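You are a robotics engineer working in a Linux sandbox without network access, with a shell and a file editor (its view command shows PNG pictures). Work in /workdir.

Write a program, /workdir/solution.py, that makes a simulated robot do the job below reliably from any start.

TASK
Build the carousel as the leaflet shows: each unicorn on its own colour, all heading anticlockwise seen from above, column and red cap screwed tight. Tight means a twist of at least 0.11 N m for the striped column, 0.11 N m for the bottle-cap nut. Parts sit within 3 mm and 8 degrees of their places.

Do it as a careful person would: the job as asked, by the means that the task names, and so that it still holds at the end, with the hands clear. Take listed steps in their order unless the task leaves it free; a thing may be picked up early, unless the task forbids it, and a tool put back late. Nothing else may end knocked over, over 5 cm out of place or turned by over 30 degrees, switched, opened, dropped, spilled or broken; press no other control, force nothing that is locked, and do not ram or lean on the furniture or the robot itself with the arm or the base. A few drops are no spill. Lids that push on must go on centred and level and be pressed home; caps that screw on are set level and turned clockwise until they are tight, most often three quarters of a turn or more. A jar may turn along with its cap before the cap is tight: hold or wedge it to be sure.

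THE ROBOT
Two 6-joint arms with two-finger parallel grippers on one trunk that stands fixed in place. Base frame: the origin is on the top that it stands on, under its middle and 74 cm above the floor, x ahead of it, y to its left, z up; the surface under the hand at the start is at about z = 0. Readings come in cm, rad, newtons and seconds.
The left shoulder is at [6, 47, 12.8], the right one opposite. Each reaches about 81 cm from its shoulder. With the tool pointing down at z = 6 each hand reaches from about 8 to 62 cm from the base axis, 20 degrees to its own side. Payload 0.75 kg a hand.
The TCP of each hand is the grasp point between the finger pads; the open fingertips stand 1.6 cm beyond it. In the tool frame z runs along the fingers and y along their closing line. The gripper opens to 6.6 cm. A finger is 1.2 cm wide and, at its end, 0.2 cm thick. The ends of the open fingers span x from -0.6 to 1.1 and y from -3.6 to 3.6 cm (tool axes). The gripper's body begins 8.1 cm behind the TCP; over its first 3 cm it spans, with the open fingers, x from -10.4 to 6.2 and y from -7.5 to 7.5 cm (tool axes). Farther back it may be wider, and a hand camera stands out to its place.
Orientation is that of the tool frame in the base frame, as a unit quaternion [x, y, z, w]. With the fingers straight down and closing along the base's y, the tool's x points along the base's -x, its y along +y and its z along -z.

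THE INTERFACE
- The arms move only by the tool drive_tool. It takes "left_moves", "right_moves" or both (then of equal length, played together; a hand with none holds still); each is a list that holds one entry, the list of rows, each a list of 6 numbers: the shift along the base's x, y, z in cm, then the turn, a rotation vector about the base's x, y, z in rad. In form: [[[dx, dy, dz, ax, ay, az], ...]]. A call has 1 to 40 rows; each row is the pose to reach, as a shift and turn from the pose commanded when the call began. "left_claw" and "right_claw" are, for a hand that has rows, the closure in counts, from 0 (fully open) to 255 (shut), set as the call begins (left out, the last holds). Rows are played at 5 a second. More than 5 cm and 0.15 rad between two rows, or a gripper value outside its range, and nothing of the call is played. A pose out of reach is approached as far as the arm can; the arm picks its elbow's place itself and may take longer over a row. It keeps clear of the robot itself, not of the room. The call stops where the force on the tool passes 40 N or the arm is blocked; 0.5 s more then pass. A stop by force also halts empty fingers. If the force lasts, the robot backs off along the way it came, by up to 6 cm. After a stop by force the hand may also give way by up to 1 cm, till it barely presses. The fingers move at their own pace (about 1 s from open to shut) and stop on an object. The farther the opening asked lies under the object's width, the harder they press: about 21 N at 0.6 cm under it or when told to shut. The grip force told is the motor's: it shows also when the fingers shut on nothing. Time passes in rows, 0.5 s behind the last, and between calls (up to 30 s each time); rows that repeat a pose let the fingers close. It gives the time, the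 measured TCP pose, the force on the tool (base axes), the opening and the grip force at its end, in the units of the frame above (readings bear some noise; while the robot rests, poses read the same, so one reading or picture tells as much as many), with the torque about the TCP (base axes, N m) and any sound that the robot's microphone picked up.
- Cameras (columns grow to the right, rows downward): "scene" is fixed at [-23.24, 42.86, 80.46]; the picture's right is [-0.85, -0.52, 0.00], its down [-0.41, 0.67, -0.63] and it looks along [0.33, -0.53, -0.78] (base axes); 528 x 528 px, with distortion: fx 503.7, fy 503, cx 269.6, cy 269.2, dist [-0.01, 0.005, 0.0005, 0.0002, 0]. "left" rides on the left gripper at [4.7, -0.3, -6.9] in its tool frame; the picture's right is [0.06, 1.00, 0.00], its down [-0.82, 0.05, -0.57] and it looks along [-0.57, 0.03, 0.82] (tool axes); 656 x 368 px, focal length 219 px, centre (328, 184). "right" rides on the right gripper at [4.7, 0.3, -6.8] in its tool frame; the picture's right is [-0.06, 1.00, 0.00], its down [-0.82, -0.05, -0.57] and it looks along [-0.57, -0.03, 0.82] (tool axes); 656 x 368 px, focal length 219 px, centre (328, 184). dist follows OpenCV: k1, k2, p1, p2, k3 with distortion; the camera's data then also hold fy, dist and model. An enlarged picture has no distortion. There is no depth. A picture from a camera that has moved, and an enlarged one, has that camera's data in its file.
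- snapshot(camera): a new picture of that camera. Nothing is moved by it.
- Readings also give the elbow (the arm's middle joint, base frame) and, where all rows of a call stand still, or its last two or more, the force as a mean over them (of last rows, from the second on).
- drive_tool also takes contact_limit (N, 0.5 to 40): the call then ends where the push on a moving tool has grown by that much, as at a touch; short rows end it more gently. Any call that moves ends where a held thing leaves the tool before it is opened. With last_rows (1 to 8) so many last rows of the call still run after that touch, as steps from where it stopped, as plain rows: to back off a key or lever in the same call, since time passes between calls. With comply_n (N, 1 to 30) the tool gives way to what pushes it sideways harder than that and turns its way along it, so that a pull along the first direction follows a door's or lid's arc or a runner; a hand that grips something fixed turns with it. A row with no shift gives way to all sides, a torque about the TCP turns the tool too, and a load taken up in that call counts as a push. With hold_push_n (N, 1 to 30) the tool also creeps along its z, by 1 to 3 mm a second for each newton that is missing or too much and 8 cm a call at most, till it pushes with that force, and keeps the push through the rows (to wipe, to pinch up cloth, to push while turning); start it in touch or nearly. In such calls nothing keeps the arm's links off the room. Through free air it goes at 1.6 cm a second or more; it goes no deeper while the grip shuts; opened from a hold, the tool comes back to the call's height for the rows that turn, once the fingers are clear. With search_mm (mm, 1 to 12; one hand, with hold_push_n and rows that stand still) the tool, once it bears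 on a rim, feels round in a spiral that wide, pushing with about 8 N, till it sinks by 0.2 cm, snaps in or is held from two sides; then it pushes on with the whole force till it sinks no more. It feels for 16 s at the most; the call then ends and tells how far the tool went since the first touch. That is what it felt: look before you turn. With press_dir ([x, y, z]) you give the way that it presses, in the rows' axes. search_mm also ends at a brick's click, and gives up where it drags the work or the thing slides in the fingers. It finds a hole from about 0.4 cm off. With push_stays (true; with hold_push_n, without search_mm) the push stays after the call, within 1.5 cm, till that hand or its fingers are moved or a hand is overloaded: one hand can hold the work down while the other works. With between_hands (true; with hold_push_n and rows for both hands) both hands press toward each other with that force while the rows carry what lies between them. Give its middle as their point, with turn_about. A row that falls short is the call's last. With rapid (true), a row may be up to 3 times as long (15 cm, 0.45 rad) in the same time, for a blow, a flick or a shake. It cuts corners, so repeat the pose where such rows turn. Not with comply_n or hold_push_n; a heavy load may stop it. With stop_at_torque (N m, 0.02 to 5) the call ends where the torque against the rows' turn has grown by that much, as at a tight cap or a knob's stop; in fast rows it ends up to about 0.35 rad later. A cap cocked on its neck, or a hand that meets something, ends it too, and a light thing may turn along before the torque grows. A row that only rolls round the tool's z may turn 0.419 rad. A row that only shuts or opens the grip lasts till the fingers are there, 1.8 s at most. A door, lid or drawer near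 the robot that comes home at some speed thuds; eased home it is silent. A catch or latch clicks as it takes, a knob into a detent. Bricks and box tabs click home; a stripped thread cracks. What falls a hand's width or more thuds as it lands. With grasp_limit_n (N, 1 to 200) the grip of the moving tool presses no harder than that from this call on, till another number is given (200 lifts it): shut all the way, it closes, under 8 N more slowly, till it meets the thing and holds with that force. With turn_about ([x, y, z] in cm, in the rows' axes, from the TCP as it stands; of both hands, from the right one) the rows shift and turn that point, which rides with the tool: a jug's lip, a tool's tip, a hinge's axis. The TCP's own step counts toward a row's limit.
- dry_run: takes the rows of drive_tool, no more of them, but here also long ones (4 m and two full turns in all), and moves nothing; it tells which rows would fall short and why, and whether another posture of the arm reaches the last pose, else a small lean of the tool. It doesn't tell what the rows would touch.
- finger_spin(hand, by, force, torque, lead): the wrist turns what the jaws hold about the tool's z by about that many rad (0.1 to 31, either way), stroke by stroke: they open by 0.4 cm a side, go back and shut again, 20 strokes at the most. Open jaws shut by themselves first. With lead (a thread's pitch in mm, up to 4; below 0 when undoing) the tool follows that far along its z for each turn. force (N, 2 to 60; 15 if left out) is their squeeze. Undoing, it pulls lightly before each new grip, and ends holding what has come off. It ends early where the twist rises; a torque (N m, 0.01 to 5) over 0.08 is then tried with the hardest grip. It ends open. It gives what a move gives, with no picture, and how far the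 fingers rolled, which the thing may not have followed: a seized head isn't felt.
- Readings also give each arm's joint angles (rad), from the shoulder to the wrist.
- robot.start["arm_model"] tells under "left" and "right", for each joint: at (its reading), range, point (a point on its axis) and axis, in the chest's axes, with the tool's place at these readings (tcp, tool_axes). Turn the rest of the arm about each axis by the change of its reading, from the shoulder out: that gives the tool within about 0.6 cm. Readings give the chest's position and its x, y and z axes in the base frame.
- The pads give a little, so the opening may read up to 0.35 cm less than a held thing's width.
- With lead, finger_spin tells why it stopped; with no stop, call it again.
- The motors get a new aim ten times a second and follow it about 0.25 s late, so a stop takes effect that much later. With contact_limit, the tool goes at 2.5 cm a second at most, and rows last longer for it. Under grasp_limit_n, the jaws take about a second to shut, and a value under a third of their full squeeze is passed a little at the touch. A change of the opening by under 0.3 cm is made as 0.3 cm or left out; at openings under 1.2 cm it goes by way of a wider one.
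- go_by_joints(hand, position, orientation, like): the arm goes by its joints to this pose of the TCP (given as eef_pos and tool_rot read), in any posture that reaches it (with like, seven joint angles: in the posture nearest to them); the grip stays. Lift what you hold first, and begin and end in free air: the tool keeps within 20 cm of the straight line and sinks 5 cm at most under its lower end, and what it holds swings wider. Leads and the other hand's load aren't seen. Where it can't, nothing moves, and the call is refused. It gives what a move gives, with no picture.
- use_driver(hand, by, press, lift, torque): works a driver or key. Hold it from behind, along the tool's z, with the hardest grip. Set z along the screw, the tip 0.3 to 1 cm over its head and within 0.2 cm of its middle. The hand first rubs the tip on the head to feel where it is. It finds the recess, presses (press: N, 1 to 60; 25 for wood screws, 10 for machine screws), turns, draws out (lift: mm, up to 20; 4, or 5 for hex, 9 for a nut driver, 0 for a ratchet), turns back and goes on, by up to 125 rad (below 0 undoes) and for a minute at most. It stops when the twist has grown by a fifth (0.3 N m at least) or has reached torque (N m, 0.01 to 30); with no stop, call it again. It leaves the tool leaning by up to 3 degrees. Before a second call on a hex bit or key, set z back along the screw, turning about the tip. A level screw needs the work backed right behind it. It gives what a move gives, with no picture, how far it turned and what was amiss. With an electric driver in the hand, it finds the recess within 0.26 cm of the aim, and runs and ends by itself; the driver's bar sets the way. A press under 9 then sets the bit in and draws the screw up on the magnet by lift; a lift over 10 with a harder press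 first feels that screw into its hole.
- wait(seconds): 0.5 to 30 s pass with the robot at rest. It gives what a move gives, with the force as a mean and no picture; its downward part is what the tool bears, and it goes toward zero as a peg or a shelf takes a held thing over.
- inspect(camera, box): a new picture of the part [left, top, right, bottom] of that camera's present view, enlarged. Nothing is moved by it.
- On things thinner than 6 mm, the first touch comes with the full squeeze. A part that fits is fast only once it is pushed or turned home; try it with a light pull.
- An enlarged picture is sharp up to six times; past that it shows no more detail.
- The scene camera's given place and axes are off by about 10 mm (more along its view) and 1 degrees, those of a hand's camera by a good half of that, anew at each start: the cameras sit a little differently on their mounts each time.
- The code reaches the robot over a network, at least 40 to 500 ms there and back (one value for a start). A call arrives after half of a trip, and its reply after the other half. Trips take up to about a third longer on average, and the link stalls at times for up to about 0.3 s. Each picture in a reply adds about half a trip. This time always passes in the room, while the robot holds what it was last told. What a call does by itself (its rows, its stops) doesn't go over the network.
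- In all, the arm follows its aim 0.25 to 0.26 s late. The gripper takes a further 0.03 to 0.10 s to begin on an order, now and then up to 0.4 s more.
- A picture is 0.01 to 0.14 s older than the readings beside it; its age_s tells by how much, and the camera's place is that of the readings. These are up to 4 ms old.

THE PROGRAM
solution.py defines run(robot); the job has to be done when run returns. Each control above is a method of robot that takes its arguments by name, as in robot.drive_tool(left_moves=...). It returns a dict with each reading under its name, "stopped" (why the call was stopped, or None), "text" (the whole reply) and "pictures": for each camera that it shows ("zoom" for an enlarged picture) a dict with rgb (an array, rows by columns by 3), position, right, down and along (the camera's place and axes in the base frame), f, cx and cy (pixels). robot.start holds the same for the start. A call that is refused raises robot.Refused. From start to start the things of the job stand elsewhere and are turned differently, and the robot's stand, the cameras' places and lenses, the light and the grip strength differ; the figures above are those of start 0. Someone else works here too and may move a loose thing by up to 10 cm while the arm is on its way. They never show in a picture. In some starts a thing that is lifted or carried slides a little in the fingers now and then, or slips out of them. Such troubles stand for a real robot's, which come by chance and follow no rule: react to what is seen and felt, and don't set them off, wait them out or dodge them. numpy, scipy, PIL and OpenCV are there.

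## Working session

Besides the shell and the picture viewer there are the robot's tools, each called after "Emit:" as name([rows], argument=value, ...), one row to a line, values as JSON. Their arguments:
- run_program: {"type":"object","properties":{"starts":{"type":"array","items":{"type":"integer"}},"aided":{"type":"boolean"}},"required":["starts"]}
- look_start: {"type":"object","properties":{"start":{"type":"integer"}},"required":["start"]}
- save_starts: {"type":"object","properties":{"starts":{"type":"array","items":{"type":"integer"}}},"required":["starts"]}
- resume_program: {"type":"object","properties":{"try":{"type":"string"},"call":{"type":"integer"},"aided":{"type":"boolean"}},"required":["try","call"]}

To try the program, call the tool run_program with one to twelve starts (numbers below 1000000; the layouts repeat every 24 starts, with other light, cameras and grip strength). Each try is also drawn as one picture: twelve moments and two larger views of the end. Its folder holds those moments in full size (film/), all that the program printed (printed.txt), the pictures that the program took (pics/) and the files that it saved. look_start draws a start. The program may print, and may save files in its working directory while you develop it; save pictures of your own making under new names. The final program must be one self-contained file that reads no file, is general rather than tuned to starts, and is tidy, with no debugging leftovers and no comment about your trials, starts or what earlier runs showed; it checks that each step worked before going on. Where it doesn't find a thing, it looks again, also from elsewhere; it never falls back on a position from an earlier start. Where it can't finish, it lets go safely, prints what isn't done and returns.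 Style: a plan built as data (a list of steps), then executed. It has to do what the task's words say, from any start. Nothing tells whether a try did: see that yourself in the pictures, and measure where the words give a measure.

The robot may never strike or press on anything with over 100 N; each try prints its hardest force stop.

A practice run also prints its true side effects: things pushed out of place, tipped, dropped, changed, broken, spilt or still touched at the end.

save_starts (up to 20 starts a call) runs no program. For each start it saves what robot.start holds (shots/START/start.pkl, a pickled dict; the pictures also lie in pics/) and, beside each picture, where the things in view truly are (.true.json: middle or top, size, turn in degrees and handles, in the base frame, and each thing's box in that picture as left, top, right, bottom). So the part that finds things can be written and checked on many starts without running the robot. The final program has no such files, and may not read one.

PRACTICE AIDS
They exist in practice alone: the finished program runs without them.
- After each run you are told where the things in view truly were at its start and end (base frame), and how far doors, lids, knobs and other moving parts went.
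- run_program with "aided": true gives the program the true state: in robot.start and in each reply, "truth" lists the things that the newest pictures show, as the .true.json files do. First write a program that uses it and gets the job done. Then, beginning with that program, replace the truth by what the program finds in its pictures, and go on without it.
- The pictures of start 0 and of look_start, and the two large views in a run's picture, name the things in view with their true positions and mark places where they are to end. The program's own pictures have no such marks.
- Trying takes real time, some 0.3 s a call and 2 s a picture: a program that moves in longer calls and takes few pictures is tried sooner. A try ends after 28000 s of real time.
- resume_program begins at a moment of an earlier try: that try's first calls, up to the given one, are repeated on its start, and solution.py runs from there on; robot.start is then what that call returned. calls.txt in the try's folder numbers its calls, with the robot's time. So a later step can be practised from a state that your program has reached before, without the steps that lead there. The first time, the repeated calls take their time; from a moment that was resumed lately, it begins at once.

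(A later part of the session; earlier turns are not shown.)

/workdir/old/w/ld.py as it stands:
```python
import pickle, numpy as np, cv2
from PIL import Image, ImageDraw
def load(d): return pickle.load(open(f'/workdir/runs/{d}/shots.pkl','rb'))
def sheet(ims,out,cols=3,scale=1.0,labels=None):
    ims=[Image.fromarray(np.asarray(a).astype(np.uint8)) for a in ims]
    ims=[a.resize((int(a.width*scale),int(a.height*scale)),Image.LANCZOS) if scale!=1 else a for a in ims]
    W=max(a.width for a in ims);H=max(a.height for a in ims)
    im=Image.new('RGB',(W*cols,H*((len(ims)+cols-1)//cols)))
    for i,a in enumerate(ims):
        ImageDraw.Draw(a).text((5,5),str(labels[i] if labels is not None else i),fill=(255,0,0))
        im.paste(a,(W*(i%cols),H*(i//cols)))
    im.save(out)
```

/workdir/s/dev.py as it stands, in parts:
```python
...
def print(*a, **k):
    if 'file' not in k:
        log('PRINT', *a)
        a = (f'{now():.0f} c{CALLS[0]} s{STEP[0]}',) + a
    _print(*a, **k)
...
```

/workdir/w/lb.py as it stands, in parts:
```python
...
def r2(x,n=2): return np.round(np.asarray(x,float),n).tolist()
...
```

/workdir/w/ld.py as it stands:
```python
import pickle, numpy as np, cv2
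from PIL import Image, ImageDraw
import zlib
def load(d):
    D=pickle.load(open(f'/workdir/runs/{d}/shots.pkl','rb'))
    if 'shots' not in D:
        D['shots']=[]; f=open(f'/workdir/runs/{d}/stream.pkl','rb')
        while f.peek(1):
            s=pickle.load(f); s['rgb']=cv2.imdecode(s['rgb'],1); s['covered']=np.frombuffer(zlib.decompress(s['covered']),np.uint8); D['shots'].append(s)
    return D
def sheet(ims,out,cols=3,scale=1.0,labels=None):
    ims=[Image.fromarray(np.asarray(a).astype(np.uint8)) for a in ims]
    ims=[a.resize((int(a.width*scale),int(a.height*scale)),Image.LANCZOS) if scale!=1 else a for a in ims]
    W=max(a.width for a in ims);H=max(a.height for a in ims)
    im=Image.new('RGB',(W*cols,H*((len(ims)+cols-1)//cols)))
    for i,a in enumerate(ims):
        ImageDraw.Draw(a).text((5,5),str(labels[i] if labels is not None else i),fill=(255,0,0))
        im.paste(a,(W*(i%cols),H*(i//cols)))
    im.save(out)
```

```bash
cd /workdir/runs; for d in 091_start20[46789] 091_start21[012]; do echo "== $d"; grep -E "see_lean|choose_prod.*z|PRINT Trouble|STOPPED.*nudge" $d/log.txt | cut -c1-200; done
```

```text
== 091_start204
878 c383 see_lean deck -101 pi [0.0, -0.2] 0.5 ye [-4.8, -0.2] 2.5 gr [-4.6, 0.1] 2.4 bl [0.0, 0.2] 0.4 pu [4.8, 0.0] 2.5 pi:0 ye:5 gr:5 bl:0 pu:5 
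1193 c532 see_lean deck -100 pi [-0.1, -0.0] 0.4 ye [-0.0, -0.1] 0.6 gr [-4.6, 0.1] 2.4 bl [-0.0, 0.0] 0.4 pu [4.8, -0.1] 2.5 pi:0 ye:0 gr:5 bl:0 pu:5 
1193 c532 choose_prod ['pink', 'yellow', 'green', 'blue', 'purple'] turn 30 right pink z [-0.47, 0.81, -0.34] x [-0.17, 0.3, 0.94]
1284 c553 see_lean deck -128 pi [4.7, -4.7] 3.5 ye [0.1, -0.1] 0.5 gr [0.2, 4.8] 2.4 bl [0.0, -0.0] 0.4 pu [4.7, -0.0] 2.4 pi:7 ye:0 gr:5 bl:0 pu:5 
1284 c553 choose_prod ['pink', 'yellow', 'green', 'blue', 'purple'] turn 30 left blue z [0.32, 0.88, -0.34] x [0.12, 0.32, 0.94]
1359 c574 see_lean deck -157 pi [0.1, 0.0] 0.5 ye [-0.1, -0.3] 0.4 gr [-0.0, -0.1] 0.5 bl [-2.3, 0.1] 1.4 pu [4.7, -0.0] 2.4 pi:0 ye:0 gr:0 bl:2 pu:5 
1359 c574 choose_prod ['pink', 'yellow', 'green', 'blue', 'purple'] turn 30 left blue z [-0.16, 0.93, -0.34] x [-0.06, 0.34, 0.94]
1437 c595 see_lean deck 168 pi [-0.0, -0.5] 0.6 ye [-0.0, 4.8] 2.5 gr [0.1, 1.4] 0.9 bl [-4.7, 0.1] 2.4 pu [0.1, 1.2] 0.8 pi:0 ye:5 gr:2 bl:5 pu:1 
1437 c595 choose_prod ['pink', 'yellow', 'green', 'blue', 'purple'] turn 18 left purple z [-0.72, 0.6, -0.34] x [-0.26, 0.22, 0.94]
1511 c616 see_lean deck 152 pi [4.7, 0.0] 2.5 ye [0.1, 0.4] 0.4 gr [-4.7, -0.0] 2.4 bl [2.2, 4.6] 2.8 pu [4.7, 0.0] 2.5 pi:5 ye:0 gr:5 bl:5 pu:5 
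1511 c616 choose_prod ['pink', 'yellow', 'green', 'blue', 'purple'] turn 30 right yellow z [0.16, 0.93, -0.34] x [0.06, 0.34, 0.94]
1588 c637 see_lean deck 121 pi [4.6, -0.1] 2.5 ye [4.7, 0.0] 2.4 gr [4.6, -0.0] 2.5 bl [-0.0, 4.5] 2.4 pu [0.0, 0.3] 0.4 pi:5 ye:5 gr:5 bl:5 pu:0 
== 091_start206
908 c364 see_lean deck -178 pi [-4.7, -0.0] 2.4 ye [0.0, -0.2] 0.5 gr [4.6, -0.2] 2.5 bl [4.7, 0.1] 2.4 pu [-0.1, 0.0] 0.4 pi:5 ye:0 gr:5 bl:5 pu:0 
1273 c520 see_lean deck -179 pi [-4.8, -0.1] 2.4 ye [-0.0, -0.1] 0.5 gr [4.6, -0.2] 2.5 bl [0.0, -0.0] 0.4 pu [-0.1, 0.0] 0.4 pi:5 ye:0 gr:5 bl:0 pu:0 
1273 c520 choose_prod ['pink', 'yellow', 'green', 'blue', 'purple'] turn 30 right yellow z [-0.47, 0.81, -0.34] x [-0.17, 0.3, 0.94]
1359 c541 see_lean deck 153 pi [4.6, 0.0] 2.4 ye [4.8, 0.0] 2.5 gr [4.2, 0.1] 2.5 bl [-4.7, -0.0] 2.4 pu [4.7, -0.0] 2.5 pi:5 ye:5 gr:5 bl:5 pu:5 
1359 c541 choose_prod ['pink', 'yellow', 'green', 'blue', 'purple'] turn 30 right yellow z [0.15, 0.85, -0.5] x [0.09, 0.49, 0.87]
1438 c562 see_lean deck 126 pi [-0.1, -0.0] 0.4 ye [-1.4, -4.4] 2.6 gr [-0.1, -0.1] 0.5 bl [0.0, -0.1] 0.3 pu [4.8, 0.1] 2.5 pi:0 ye:5 gr:0 bl:0 pu:5 
1438 c562 choose_prod ['pink', 'yellow', 'green', 'blue', 'purple'] turn 30 left purple z [-0.3, 0.81, -0.5] x [-0.17, 0.47, 0.87]
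1521 c583 see_lean deck 97 pi [0.0, 4.8] 2.5 ye [-0.1, 0.0] 0.5 gr [-0.0, 0.1] 0.3 bl [-0.5, 1.0] 0.5 pu [4.7, 0.1] 2.5 pi:5 ye:0 gr:0 bl:1 pu:5 
1521 c583 choose_prod ['pink', 'yellow', 'green', 'blue', 'purple'] turn 30 right green z [-0.75, 0.63, -0.17] x [0.13, -0.11, -0.98]
1607 c604 see_lean deck 69 pi [-0.0, 4.7] 2.4 ye [-0.2, 0.1] 0.3 gr [4.7, -0.0] 2.5 bl [4.7, 0.0] 2.6 pu [1.1, -0.1] 0.8 pi:5 ye:0 gr:5 bl:5 pu:1 
== 091_start207
888 c401 see_lean deck 116 pi [0.1, 0.3] 0.4 ye [0.1, 0.0] 0.5 gr [-4.5, -0.0] 2.4 bl [0.0, 4.6] 2.5 pu [4.5, 0.2] 2.3 pi:0 ye:0 gr:5 bl:5 pu:4 
888 c401 choose_prod ['blue'] turn 0 left blue z [-0.0, -0.0, -1.0] x [0.34, 0.94, -0.0]
944 c419 see_lean deck 116 pi [0.1, -0.1] 0.5 ye [0.0, 0.0] 0.5 gr [-4.5, -0.0] 2.4 bl [-4.4, -0.2] 2.3 pu [4.8, 0.1] 2.5 pi:0 ye:0 gr:5 bl:5 pu:5 
1246 c564 see_lean deck 116 pi [0.0, -0.1] 0.6 ye [-0.0, -0.0] 0.5 gr [-4.5, -0.1] 2.4 bl [-4.7, -0.1] 2.4 pu [4.8, 0.1] 2.5 pi:0 ye:0 gr:5 bl:5 pu:5 
1246 c564 choose_prod ['pink', 'yellow', 'green', 'blue', 'purple'] turn 30 left purple z [-0.3, 0.81, -0.5] x [-0.17, 0.47, 0.87]
1319 c585 see_lean deck 86 pi [0.1, 0.0] 0.5 ye [4.6, -0.1] 2.5 gr [0.1, 4.9] 2.5 bl [-0.1, -0.1] 0.4 pu [4.8, -4.2] 3.3 pi:0 ye:5 gr:5 bl:0 pu:6 
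1319 c585 choose_prod ['pink', 'yellow', 'green', 'blue', 'purple'] turn 30 left pink z [0.32, 0.88, -0.34] x [0.12, 0.32, 0.94]
1391 c606 see_lean deck 35 pi [4.6, -4.5] 3.4 ye [-0.5, 0.1] 0.6 gr [0.9, 0.0] 0.8 bl [4.4, -4.5] 3.3 pu [-0.1, 1.2] 0.8 pi:7 ye:0 gr:1 bl:6 pu:1 
1391 c606 choose_prod ['pink', 'yellow', 'green', 'blue', 'purple'] turn 30 left pink z [-0.47, 0.81, -0.34] x [0.17, -0.3, -0.94]
1471 c627 see_lean deck 2 pi [4.7, -0.0] 2.5 ye [0.1, 0.8] 0.4 gr [-0.0, 4.7] 2.4 bl [4.7, 2.3] 2.7 pu [-4.8, -0.1] 2.4 pi:5 ye:1 gr:5 bl:5 pu:5 
1471 c627 choose_prod ['pink', 'yellow', 'green', 'blue', 'purple'] turn 30 left green z [0.16, 0.93, -0.34] x [0.06, 0.34, 0.94]
1546 c648 see_lean deck -23 pi [-4.7, -0.0] 2.4 ye [0.1, 0.0] 0.4 gr [4.6, 0.0] 2.4 bl [4.8, 0.0] 2.5 pu [-4.7, -0.0] 2.4 pi:5 ye:0 gr:5 bl:5 pu:5 
1546 c648 choose_prod ['pink', 'yellow', 'green', 'blue', 'purple'] turn 30 left green z [-0.3, 0.81, -0.5] x [-0.17, 0.47, 0.87]
1621 c670 see_lean deck -55 pi [4.6, -0.1] 2.6 ye [4.7, -0.0] 2.5 gr [4.8, 0.1] 2.5 bl [-4.8, 0.0] 2.4 pu [-0.3, -0.0] 0.7 pi:5 ye:5 gr:5 bl:5 pu:0 
1621 c670 choose_prod ['pink', 'yellow', 'green', 'blue', 'purple'] turn 30 right pink z [0.15, 0.85, -0.5] x [0.09, 0.49, 0.87]
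1698 c692 see_lean deck -80 pi [-4.7, -0.1] 2.4 ye [-0.0, -0.5] 0.7 gr [0.1, 4.9] 2.5 bl [-0.1, -0.0] 0.4 pu [4.8, 0.1] 2.4 pi:5 ye:0 gr:5 bl:0 pu:5 
== 091_start208
995 c390 see_lean deck -93 pi [-0.0, -0.0] 0.4 ye [-0.0, 0.1] 0.5 gr [-4.6, 0.1] 2.3 bl [0.8, -0.0] 0.7 pu [-0.4, -0.1] 0.2 pi:0 ye:0 gr:5 bl:1 pu:0 
1334 c530 see_lean deck -93 pi [-0.0, -0.1] 0.4 ye [-0.1, -0.0] 0.6 gr [-4.5, 0.1] 2.4 bl [-0.2, 0.1] 0.3 pu [0.1, 0.1] 0.3 pi:0 ye:0 gr:5 bl:0 pu:0 
1334 c530 choose_prod ['pink', 'yellow', 'green', 'blue', 'purple'] turn 30 right purple z [-0.47, 0.81, -0.34] x [-0.17, 0.3, 0.94]
1416 c551 see_lean deck -121 pi [-0.0, 0.0] 0.4 ye [0.0, -0.2] 0.6 gr [-4.7, 0.1] 2.4 bl [-0.1, 0.1] 0.3 pu [4.6, -0.1] 2.5 pi:0 ye:0 gr:5 bl:0 pu:5 
1416 c551 choose_prod ['pink', 'yellow', 'green', 'blue', 'purple'] turn 30 right pink z [0.32, 0.88, -0.34] x [0.12, 0.32, 0.94]
1497 c572 see_lean deck -155 pi [-4.6, 0.1] 2.4 ye [-0.9, 0.7] 0.6 gr [3.4, 2.9] 2.5 bl [2.3, 4.0] 2.5 pu [4.5, 1.1] 2.6 pi:5 ye:1 gr:5 bl:4 pu:5 
1497 c572 choose_prod ['pink', 'yellow', 'green', 'blue', 'purple'] turn 30 left blue z [0.0, 0.87, -0.5] x [-0.0, 0.5, 0.87]
1578 c593 see_lean deck -179 pi [-4.7, -0.1] 2.4 ye [-4.6, -0.1] 2.4 gr [-4.8, -0.1] 2.3 bl [4.7, 0.2] 2.5 pu [-4.4, 4.6] 3.3 pi:5 ye:5 gr:5 bl:5 pu:7 
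1578 c593 choose_prod ['pink', 'yellow', 'green', 'blue', 'purple'] turn 30 left blue z [-0.43, 0.75, -0.5] x [-0.25, 0.43, 0.87]
1659 c614 see_lean deck 148 pi [-0.0, -0.0] 0.5 ye [4.7, 0.0] 2.4 gr [-4.9, 0.0] 2.4 bl [4.8, -0.1] 2.5 pu [4.7, 0.0] 2.5 pi:0 ye:5 gr:5 bl:5 pu:5 
1659 c614 choose_prod ['pink', 'yellow', 'green', 'blue', 'purple'] turn 30 right yellow z [0.0, 0.94, -0.34] x [-0.0, -0.34, -0.94]
1741 c635 see_lean deck 120 pi [-4.8, -0.1] 2.4 ye [0.0, 0.0] 0.4 gr [-0.1, 4.7] 2.4 bl [-0.0, -0.1] 0.4 pu [-0.0, 0.5] 0.4 pi:5 ye:0 gr:5 bl:0 pu:1 
== 091_start209
862 c391 see_lean deck -140 pi [-4.6, 0.0] 2.4 ye [-0.1, 0.1] 0.4 gr [0.0, -0.1] 0.5 bl [0.0, 0.8] 0.7 pu [-0.0, 0.0] 0.7 pi:5 ye:0 gr:0 bl:1 pu:0 
1150 c535 see_lean deck -140 pi [-4.7, 0.0] 2.4 ye [-0.1, 0.1] 0.5 gr [-0.0, -0.2] 0.4 bl [0.0, 0.1] 0.3 pu [0.0, -0.0] 0.5 pi:5 ye:0 gr:0 bl:0 pu:0 
1150 c535 choose_prod ['pink', 'yellow', 'green', 'blue', 'purple'] turn 30 left blue z [0.16, 0.93, -0.34] x [0.06, 0.34, 0.94]
1225 c556 see_lean deck -168 pi [0.0, 0.0] 0.4 ye [-0.1, -0.0] 0.4 gr [-0.1, -0.3] 0.4 bl [-4.5, -4.5] 3.4 pu [-0.1, 4.8] 2.5 pi:0 ye:0 gr:0 bl:7 pu:5 
1225 c556 choose_prod ['pink', 'yellow', 'green', 'blue', 'purple'] turn 30 right yellow z [-0.32, 0.88, -0.34] x [-0.12, 0.32, 0.94]
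1299 c577 see_lean deck 164 pi [-0.1, 4.8] 2.4 ye [4.7, 0.0] 2.5 gr [4.6, 0.8] 2.6 bl [4.7, -0.1] 2.4 pu [0.1, 0.0] 0.5 pi:5 ye:5 gr:5 bl:5 pu:0 
1299 c577 choose_prod ['pink', 'yellow', 'green', 'blue', 'purple'] turn 30 right yellow z [0.3, 0.81, -0.5] x [0.17, 0.47, 0.87]
1370 c598 see_lean deck 132 pi [-1.2, 0.9] 1.1 ye [4.1, 0.1] 2.1 gr [3.2, 3.0] 2.4 bl [4.7, -0.0] 2.5 pu [0.1, 0.0] 0.3 pi:1 ye:4 gr:5 bl:5 pu:0 
1370 c598 choose_prod ['pink', 'yellow', 'green', 'blue', 'purple'] turn 30 right yellow z [-0.3, 0.81, -0.5] x [-0.17, 0.47, 0.87]
1444 c619 see_lean deck 103 pi [4.6, 0.0] 2.5 ye [4.6, 0.0] 2.5 gr [0.0, 2.3] 1.4 bl [-4.7, -0.3] 2.4 pu [-0.1, -0.1] 0.5 pi:5 ye:5 gr:2 bl:5 pu:0 
1444 c619 choose_prod ['pink', 'yellow', 'green', 'blue', 'purple'] turn 18 left pink z [-0.43, 0.75, -0.5] x [-0.25, 0.43, 0.87]
1521 c640 see_lean deck 94 pi [-4.6, 0.0] 2.4 ye [4.6, -0.0] 2.5 gr [-4.6, 3.0] 2.9 bl [1.2, -0.1] 0.8 pu [-4.7, 0.1] 2.4 pi:5 ye:5 gr:6 bl:1 pu:5 
1521 c640 choose_prod ['green'] turn 0 right green z [-0.72, 0.6, -0.34] x [0.26, -0.22, -0.94]
1584 c660 see_lean deck 94 pi [-0.5, 0.0] 0.3 ye [4.6, -0.0] 2.5 gr [-4.6, 0.0] 2.3 bl [-0.9, -0.1] 0.6 pu [-0.5, 0.0] 0.4 pi:1 ye:5 gr:5 bl:1 pu:0 
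== 091_start210
842 c392 see_lean deck -27 pi [4.6, -0.1] 2.5 ye [0.0, -0.2] 0.3 gr [0.7, -0.1] 0.3 bl [0.0, 0.2] 0.4 pu [1.8, -0.1] 1.3 pi:5 ye:0 gr:1 bl:0 pu:2 
1120 c528 see_lean deck -27 pi [-0.1, -0.2] 0.5 ye [0.1, 0.0] 0.2 gr [-0.1, -0.1] 0.3 bl [-0.0, -0.0] 0.4 pu [4.6, 2.2] 2.7 pi:0 ye:0 gr:0 bl:0 pu:5 
1120 c528 choose_prod ['pink', 'yellow', 'green', 'blue', 'purple'] turn 30 left yellow z [-0.32, 0.88, -0.34] x [-0.12, 0.32, 0.94]
1194 c549 see_lean deck -56 pi [-1.4, 0.1] 0.6 ye [4.7, 0.1] 2.5 gr [0.1, -0.1] 0.5 bl [-0.1, 0.1] 0.6 pu [0.1, 4.8] 2.5 pi:1 ye:5 gr:0 bl:0 pu:5 
1194 c549 choose_prod ['pink', 'yellow', 'green', 'blue', 'purple'] turn 30 right purple z [0.32, 0.88, -0.34] x [0.12, 0.32, 0.94]
1273 c570 see_lean deck -79 pi [-0.1, -0.0] 0.5 ye [0.3, -0.0] 0.6 gr [0.0, 0.1] 0.4 bl [-0.1, 0.0] 0.5 pu [0.0, 0.4] 0.6 pi:0 ye:0 gr:0 bl:0 pu:0 
1273 c570 choose_prod ['pink', 'yellow', 'green', 'blue', 'purple'] turn 30 left green z [0.0, 0.87, -0.5] x [-0.0, 0.5, 0.87]
1344 c592 see_lean deck -108 pi [4.7, 0.0] 2.5 ye [-4.9, -0.2] 2.3 gr [4.7, 0.3] 2.4 bl [-4.6, -0.0] 2.4 pu [4.6, 4.3] 3.3 pi:5 ye:5 gr:5 bl:5 pu:6 
1344 c592 choose_prod ['purple'] turn 0 right purple z [-0.66, 0.56, -0.5] x [-0.38, 0.32, 0.87]
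1410 c612 see_lean deck -108 pi [4.7, 0.0] 2.5 ye [1.0, -0.1] 0.9 gr [0.3, 0.2] 0.6 bl [0.6, 0.0] 0.6 pu [4.6, 0.0] 2.4 pi:5 ye:1 gr:0 bl:1 pu:5 
1410 c612 choose_prod ['pink', 'yellow', 'green', 'blue', 'purple'] turn 30 left green z [-0.47, 0.81, -0.34] x [-0.17, 0.3, 0.94]
1486 c633 see_lean deck -137 pi [0.1, -0.0] 0.5 ye [-1.2, 0.0] 0.6 gr [4.7, -0.1] 2.5 bl [0.1, 4.8] 2.5 pu [-0.0, 0.0] 0.3 pi:0 ye:1 gr:5 bl:5 pu:0 
== 091_start211
779 c370 see_lean deck 151 pi [-4.8, 0.0] 2.4 ye [-4.5, 0.0] 2.4 gr [1.6, 0.0] 1.2 bl [0.1, -0.1] 0.4 pu [0.0, 0.0] 0.5 pi:5 ye:5 gr:2 bl:0 pu:0 
1054 c509 see_lean deck 150 pi [-4.7, 0.0] 2.4 ye [-4.6, 0.0] 2.4 gr [4.6, 0.0] 2.5 bl [0.0, -0.1] 0.4 pu [0.2, 0.0] 0.5 pi:5 ye:5 gr:5 bl:0 pu:0 
1054 c509 choose_prod ['pink', 'yellow', 'green', 'blue', 'purple'] turn 30 left purple z [0.16, 0.93, -0.34] x [0.06, 0.34, 0.94]
1122 c530 see_lean deck 119 pi [-0.0, -0.5] 0.6 ye [0.0, 4.8] 2.5 gr [0.0, 4.7] 2.4 bl [-0.1, -0.3] 0.3 pu [-4.6, 0.1] 2.4 pi:0 ye:5 gr:5 bl:0 pu:5 
1122 c530 choose_prod ['pink', 'yellow', 'green', 'blue', 'purple'] turn 30 left purple z [-0.16, 0.93, -0.34] x [-0.06, 0.34, 0.94]
1193 c551 see_lean deck 84 pi [4.7, 2.7] 2.9 ye [4.5, 0.1] 2.5 gr [4.8, 0.1] 2.5 bl [4.5, 0.1] 2.5 pu [-4.6, 0.1] 2.4 pi:5 ye:5 gr:5 bl:5 pu:5 
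1193 c551 choose_prod ['pink'] turn 0 left pink z [-0.66, 0.56, -0.5] x [-0.38, 0.32, 0.87]
1257 c571 see_lean deck 83 pi [4.8, 0.0] 2.5 ye [4.6, 0.1] 2.5 gr [-0.8, 0.1] 0.8 bl [4.5, 0.1] 2.5 pu [-4.6, 0.1] 2.4 pi:5 ye:5 gr:1 bl:5 pu:5 
1257 c571 choose_prod ['pink', 'yellow', 'green', 'blue', 'purple'] turn 30 right green z [0.16, 0.93, -0.34] x [0.06, 0.34, 0.94]
1327 c592 see_lean deck 53 pi [0.1, -0.2] 0.6 ye [2.2, 0.1] 1.5 gr [0.1, 0.1] 0.6 bl [0.0, 0.6] 0.4 pu [-0.1, 4.6] 2.5 pi:0 ye:2 gr:0 bl:1 pu:5 
1327 c592 choose_prod ['pink', 'yellow', 'green', 'blue', 'purple'] turn 30 right green z [-0.47, 0.81, -0.34] x [-0.17, 0.3, 0.94]
1397 c613 see_lean deck 23 pi [-0.0, 0.3] 0.4 ye [-0.0, 0.1] 0.3 gr [4.6, 0.1] 2.5 bl [0.1, 4.8] 2.5 pu [-0.0, -0.1] 0.5 pi:0 ye:0 gr:5 bl:5 pu:0 
== 091_start212
795 c375 see_lean deck -99 pi [4.7, -0.0] 2.5 ye [-0.1, -0.0] 0.6 gr [0.1, 0.2] 0.5 bl [0.5, 0.3] 0.3 pu [4.7, -0.0] 2.4 pi:5 ye:0 gr:0 bl:1 pu:5 
1059 c505 see_lean deck -100 pi [4.6, -0.0] 2.5 ye [-0.1, -0.0] 0.6 gr [0.1, 0.1] 0.5 bl [-0.0, -0.1] 0.3 pu [4.7, -0.1] 2.5 pi:5 ye:0 gr:0 bl:0 pu:5 
1059 c505 choose_prod ['pink', 'yellow', 'green', 'blue', 'purple'] turn 30 left green z [-0.47, 0.81, -0.34] x [-0.17, 0.3, 0.94]
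1129 c526 see_lean deck -130 pi [4.8, 0.0] 2.5 ye [0.5, 0.0] 0.5 gr [4.3, -0.2] 2.4 bl [0.1, 0.9] 0.5 pu [-0.1, -0.0] 0.5 pi:5 ye:1 gr:5 bl:1 pu:0 
1129 c526 choose_prod ['pink', 'yellow', 'green', 'blue', 'purple'] turn 30 right pink z [0.15, 0.85, -0.5] x [0.09, 0.49, 0.87]
1200 c547 see_lean deck -155 pi [-3.6, 0.1] 2.0 ye [-0.1, -0.0] 0.3 gr [0.6, 0.0] 0.7 bl [0.1, 0.0] 0.4 pu [-0.1, -0.1] 0.4 pi:4 ye:0 gr:1 bl:0 pu:0 
1200 c547 choose_prod ['pink', 'yellow', 'green', 'blue', 'purple'] turn 30 right yellow z [-0.16, 0.93, -0.34] x [-0.06, 0.34, 0.94]
1271 c568 see_lean deck 175 pi [4.6, -0.0] 2.4 ye [4.7, -4.6] 3.4 gr [-0.1, 4.7] 2.4 bl [-0.0, 4.8] 2.5 pu [-4.7, 0.0] 2.4 pi:5 ye:7 gr:5 bl:5 pu:5 
1271 c568 choose_prod ['yellow'] turn 0 right yellow z [0.3, 0.81, -0.5] x [-0.17, -0.47, -0.87]
1331 c586 see_lean deck 175 pi [4.7, -0.0] 2.4 ye [4.8, 1.3] 2.7 gr [-0.1, 4.7] 2.4 bl [-0.0, 4.9] 2.5 pu [-4.6, 0.0] 2.3 pi:5 ye:5 gr:5 bl:5 pu:5 
1331 c586 choose_prod ['pink', 'yellow', 'green', 'blue', 'purple'] turn 30 right yellow z [-0.75, 0.63, -0.17] x [0.13, -0.11, -0.98]
1405 c607 see_lean deck 147 pi [4.6, 0.1] 2.4 ye [4.7, -4.7] 3.4 gr [-0.2, 4.8] 2.5 bl [-0.0, 0.2] 0.4 pu [-4.5, 0.1] 2.4 pi:5 ye:7 gr:5 bl:0 pu:5 
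1405 c607 choose_prod ['pink', 'yellow', 'green', 'blue', 'purple'] turn 30 right yellow z [-0.15, 0.85, -0.5] x [0.09, -0.49, -0.87]
1471 c626 see_lean deck 110 pi [-4.6, -0.1] 2.4 ye [-0.0, -0.1] 0.4 gr [-4.5, -0.1] 2.4 bl [4.6, 1.0] 2.5 pu [0.0, 4.7] 2.4 pi:5 ye:0 gr:5 bl:5 pu:5 
```

```bash
cd /workdir/w; cat > t52.py <<'E'
exec(open('/workdir/w/lb.py').read())
ims=[];L=[]
for run,idx in (('091_start203',(132,133,134)),('091_start205',(127,128,129)),('091_start213',(135,136,137)),('091_start214',(126,127,128))):
    D=load(run)
    for i in idx:
        s=D['shots'][i]
        print(run,i,s['call'],s['tag'],s['side'],r2(s['tool'][:3,3],1),r2(s['tool'][:3,2]),r2(s['tool'][:3,0]),' '.join(f"{x['name'][:2] if 'unicorn' in x['name'] else x['name'][-4:]}:{x['centre']}/{x['yaw']:.0f}/{x['tilt']}" for x in s['truth'] if 'unicorn' in x['name'] or 'deck' in x['name'] or 'carousel base' in x['name']))
        ims.append(s['rgb']);L.append(f'{run[-3:]} {i}')
sheet(ims,'/workdir/w/a.png',3,.8,labels=L)
E
python t52.py; cd ../runs; sed -n '625,632p' 091_start213/calls.txt | cut -c1-300; ls 091_start213/film
```

```text
091_start203 132 563 views_of right [11.8, -12.2, 14.4] [0.49, 0.56, -0.67] [-0.45, -0.49, -0.74] base:[18.9, -3.2, 3.8]/-32/0 deck:[18.9, -3.1, 5.4]/77/0 pi:[24.1, -4.3, 8.3]/77/5 ye:[21.6, 1.5, 8.3]/149/5 gr:[15.3, 0.9, 8.3]/-139/5 bl:[13.9, -5.3, 8.3]/-67/5 pu:[19.4, -8.7, 8.3]/6/0
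091_start203 133 568 refit left [20.5, 7.1, 11.8] [-0.32, -0.85, -0.42] [-0.17, -0.38, 0.91] base:[18.9, -3.2, 3.8]/-32/0 deck:[18.9, -3.1, 5.4]/77/0 pi:[24.1, -4.3, 8.3]/77/5 ye:[21.6, 1.5, 8.3]/149/5 gr:[15.3, 0.9, 8.3]/-139/5 bl:[13.9, -5.3, 8.3]/-67/5 pu:[19.4, -8.7, 8.3]/6/0
091_start203 134 577 views_of left [19.3, 8.8, 14.6] [-0.01, -0.75, -0.67] [0.01, 0.67, -0.75] base:[18.9, -3.2, 3.8]/-32/0 deck:[18.9, -3.1, 5.4]/45/0 pi:[23.0, -7.3, 8.3]/45/5 ye:[24.0, -0.5, 8.3]/117/5 gr:[18.0, 2.4, 8.3]/-171/0 bl:[7.1, -5.6, 0.2]/63/90 pu:[16.4, -7.9, 8.3]/-27/5
091_start205 127 532 views_of right [11.3, -10.0, 14.7] [0.47, 0.57, -0.67] [-0.44, -0.51, -0.74] base:[17.5, -1.2, 3.8]/-107/0 deck:[17.5, -1.1, 5.4]/154/0 pi:[20.0, 3.9, 8.3]/154/0 ye:[13.3, 2.9, 8.3]/-134/5 gr:[12.8, -3.7, 8.3]/-62/5 bl:[18.7, -6.6, 8.3]/10/2 pu:[23.3, -1.9, 8.3]/82/5
091_start205 128 537 refit left [19.3, 9.1, 12.1] [-0.38, -0.78, -0.5] [-0.22, -0.45, 0.87] base:[17.5, -1.2, 3.8]/-107/0 deck:[17.5, -1.1, 5.4]/154/0 pi:[20.0, 3.9, 8.3]/154/0 ye:[13.3, 2.9, 8.3]/-134/5 gr:[12.8, -3.7, 8.3]/-62/5 bl:[18.7, -6.6, 8.3]/10/2 pu:[23.3, -1.9, 8.3]/82/5
091_start205 129 546 views_of left [18.0, 9.7, 14.5] [-0.01, -0.75, -0.67] [0.01, 0.67, -0.75] base:[17.5, -1.2, 3.8]/-107/0 deck:[17.4, -1.2, 5.4]/110/0 pi:[22.7, 0.7, 8.3]/110/0 ye:[17.2, 4.6, 8.3]/-178/5 gr:[11.6, 8.6, 0.4]/39/86 bl:[14.5, -5.7, 8.3]/-34/5 pu:[20.8, -5.5, 8.3]/38/5
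091_start213 135 620 views_of right [9.7, -12.7, 14.8] [0.46, 0.58, -0.67] [-0.42, -0.52, -0.74] base:[16.3, -2.9, 3.8]/-113/0 deck:[16.3, -3.0, 5.4]/20/0 pi:[18.3, -8.5, 8.3]/20/5 ye:[21.9, -2.8, 8.3]/92/0 gr:[17.7, 2.2, 8.3]/164/5 bl:[11.8, 0.0, 8.3]/-124/5 pu:[11.6, -6.6, 8.3]/-52/5
091_start213 136 625 refit right [23.2, -11.5, 11.6] [-0.32, 0.85, -0.43] [-0.14, 0.41, 0.9] base:[16.3, -2.9, 3.8]/-113/0 deck:[16.3, -3.0, 5.4]/20/0 pi:[18.3, -8.5, 8.3]/20/5 ye:[21.9, -2.8, 8.3]/92/0 gr:[17.7, 2.2, 8.3]/164/5 bl:[11.8, 0.0, 8.3]/-124/5 pu:[11.6, -6.6, 8.3]/-52/5
091_start213 137 634 views_of left [16.9, 8.7, 15.0] [-0.05, -0.75, -0.66] [0.05, 0.66, -0.75] base:[16.5, -4.7, 3.8]/-112/0 deck:[16.6, -4.7, 5.4]/-1/0 pi:[21.5, -28.6, 20.8]/143/61 ye:[25.3, -9.7, 0.2]/-20/90 gr:[30.8, -7.7, 2.0]/-47/148 bl:[13.2, -0.4, 8.3]/-146/7 pu:[11.2, -6.5, 8.3]/-73/5
091_start214 126 549 views_of right [11.3, -12.9, 14.7] [0.5, 0.55, -0.67] [-0.45, -0.49, -0.74] base:[19.2, -3.9, 3.8]/-114/0 deck:[19.2, -3.9, 5.4]/-175/0 pi:[18.8, 1.7, 8.3]/-175/0 ye:[13.8, -2.6, 8.3]/-103/0 gr:[16.5, -8.4, 8.3]/-31/5 bl:[23.1, -8.3, 8.3]/41/5 pu:[24.6, -1.6, 8.3]/113/5
091_start214 127 554 refit right [21.0, -14.7, 11.6] [-0.3, 0.92, -0.23] [0.02, -0.23, -0.97] base:[19.2, -3.9, 3.8]/-114/0 deck:[19.2, -3.9, 5.4]/-175/0 pi:[18.8, 1.7, 8.3]/-175/0 ye:[13.8, -2.6, 8.3]/-103/0 gr:[16.5, -8.4, 8.3]/-31/5 bl:[23.1, -8.3, 8.3]/41/5 pu:[24.6, -1.6, 8.3]/113/5
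091_start214 128 563 views_of right [16.5, -13.0, 35.5] [0.04, 0.13, -0.99] [-0.29, -0.95, -0.14] base:[19.2, -3.9, 3.8]/-114/0 deck:[19.2, -3.9, 5.4]/-175/0 pi:[18.8, 1.7, 8.3]/-175/0 ye:[13.8, -2.6, 8.3]/-103/0 gr:[16.5, -8.4, 8.3]/-31/5 bl:[23.1, -8.3, 8.3]/41/5 pu:[24.6, -1.6, 8.3]/113/5
625 1458.4 s inspect
626 1460.4 s drive_tool
627 1466.0 s drive_tool
628 1471.5 s drive_tool
629 1477.1 s drive_tool
630 1479.4 s drive_tool
631 1485.1 s drive_tool
632 1487.1 s drive_tool
00_0s.png
01_41s.png
02_91s.png
03_143s.png
04_269s.png
05_373s.png
06_577s.png
07_798s.png
08_993s.png
09_1162s.png
10_1442s.png
11_1680s.png
```

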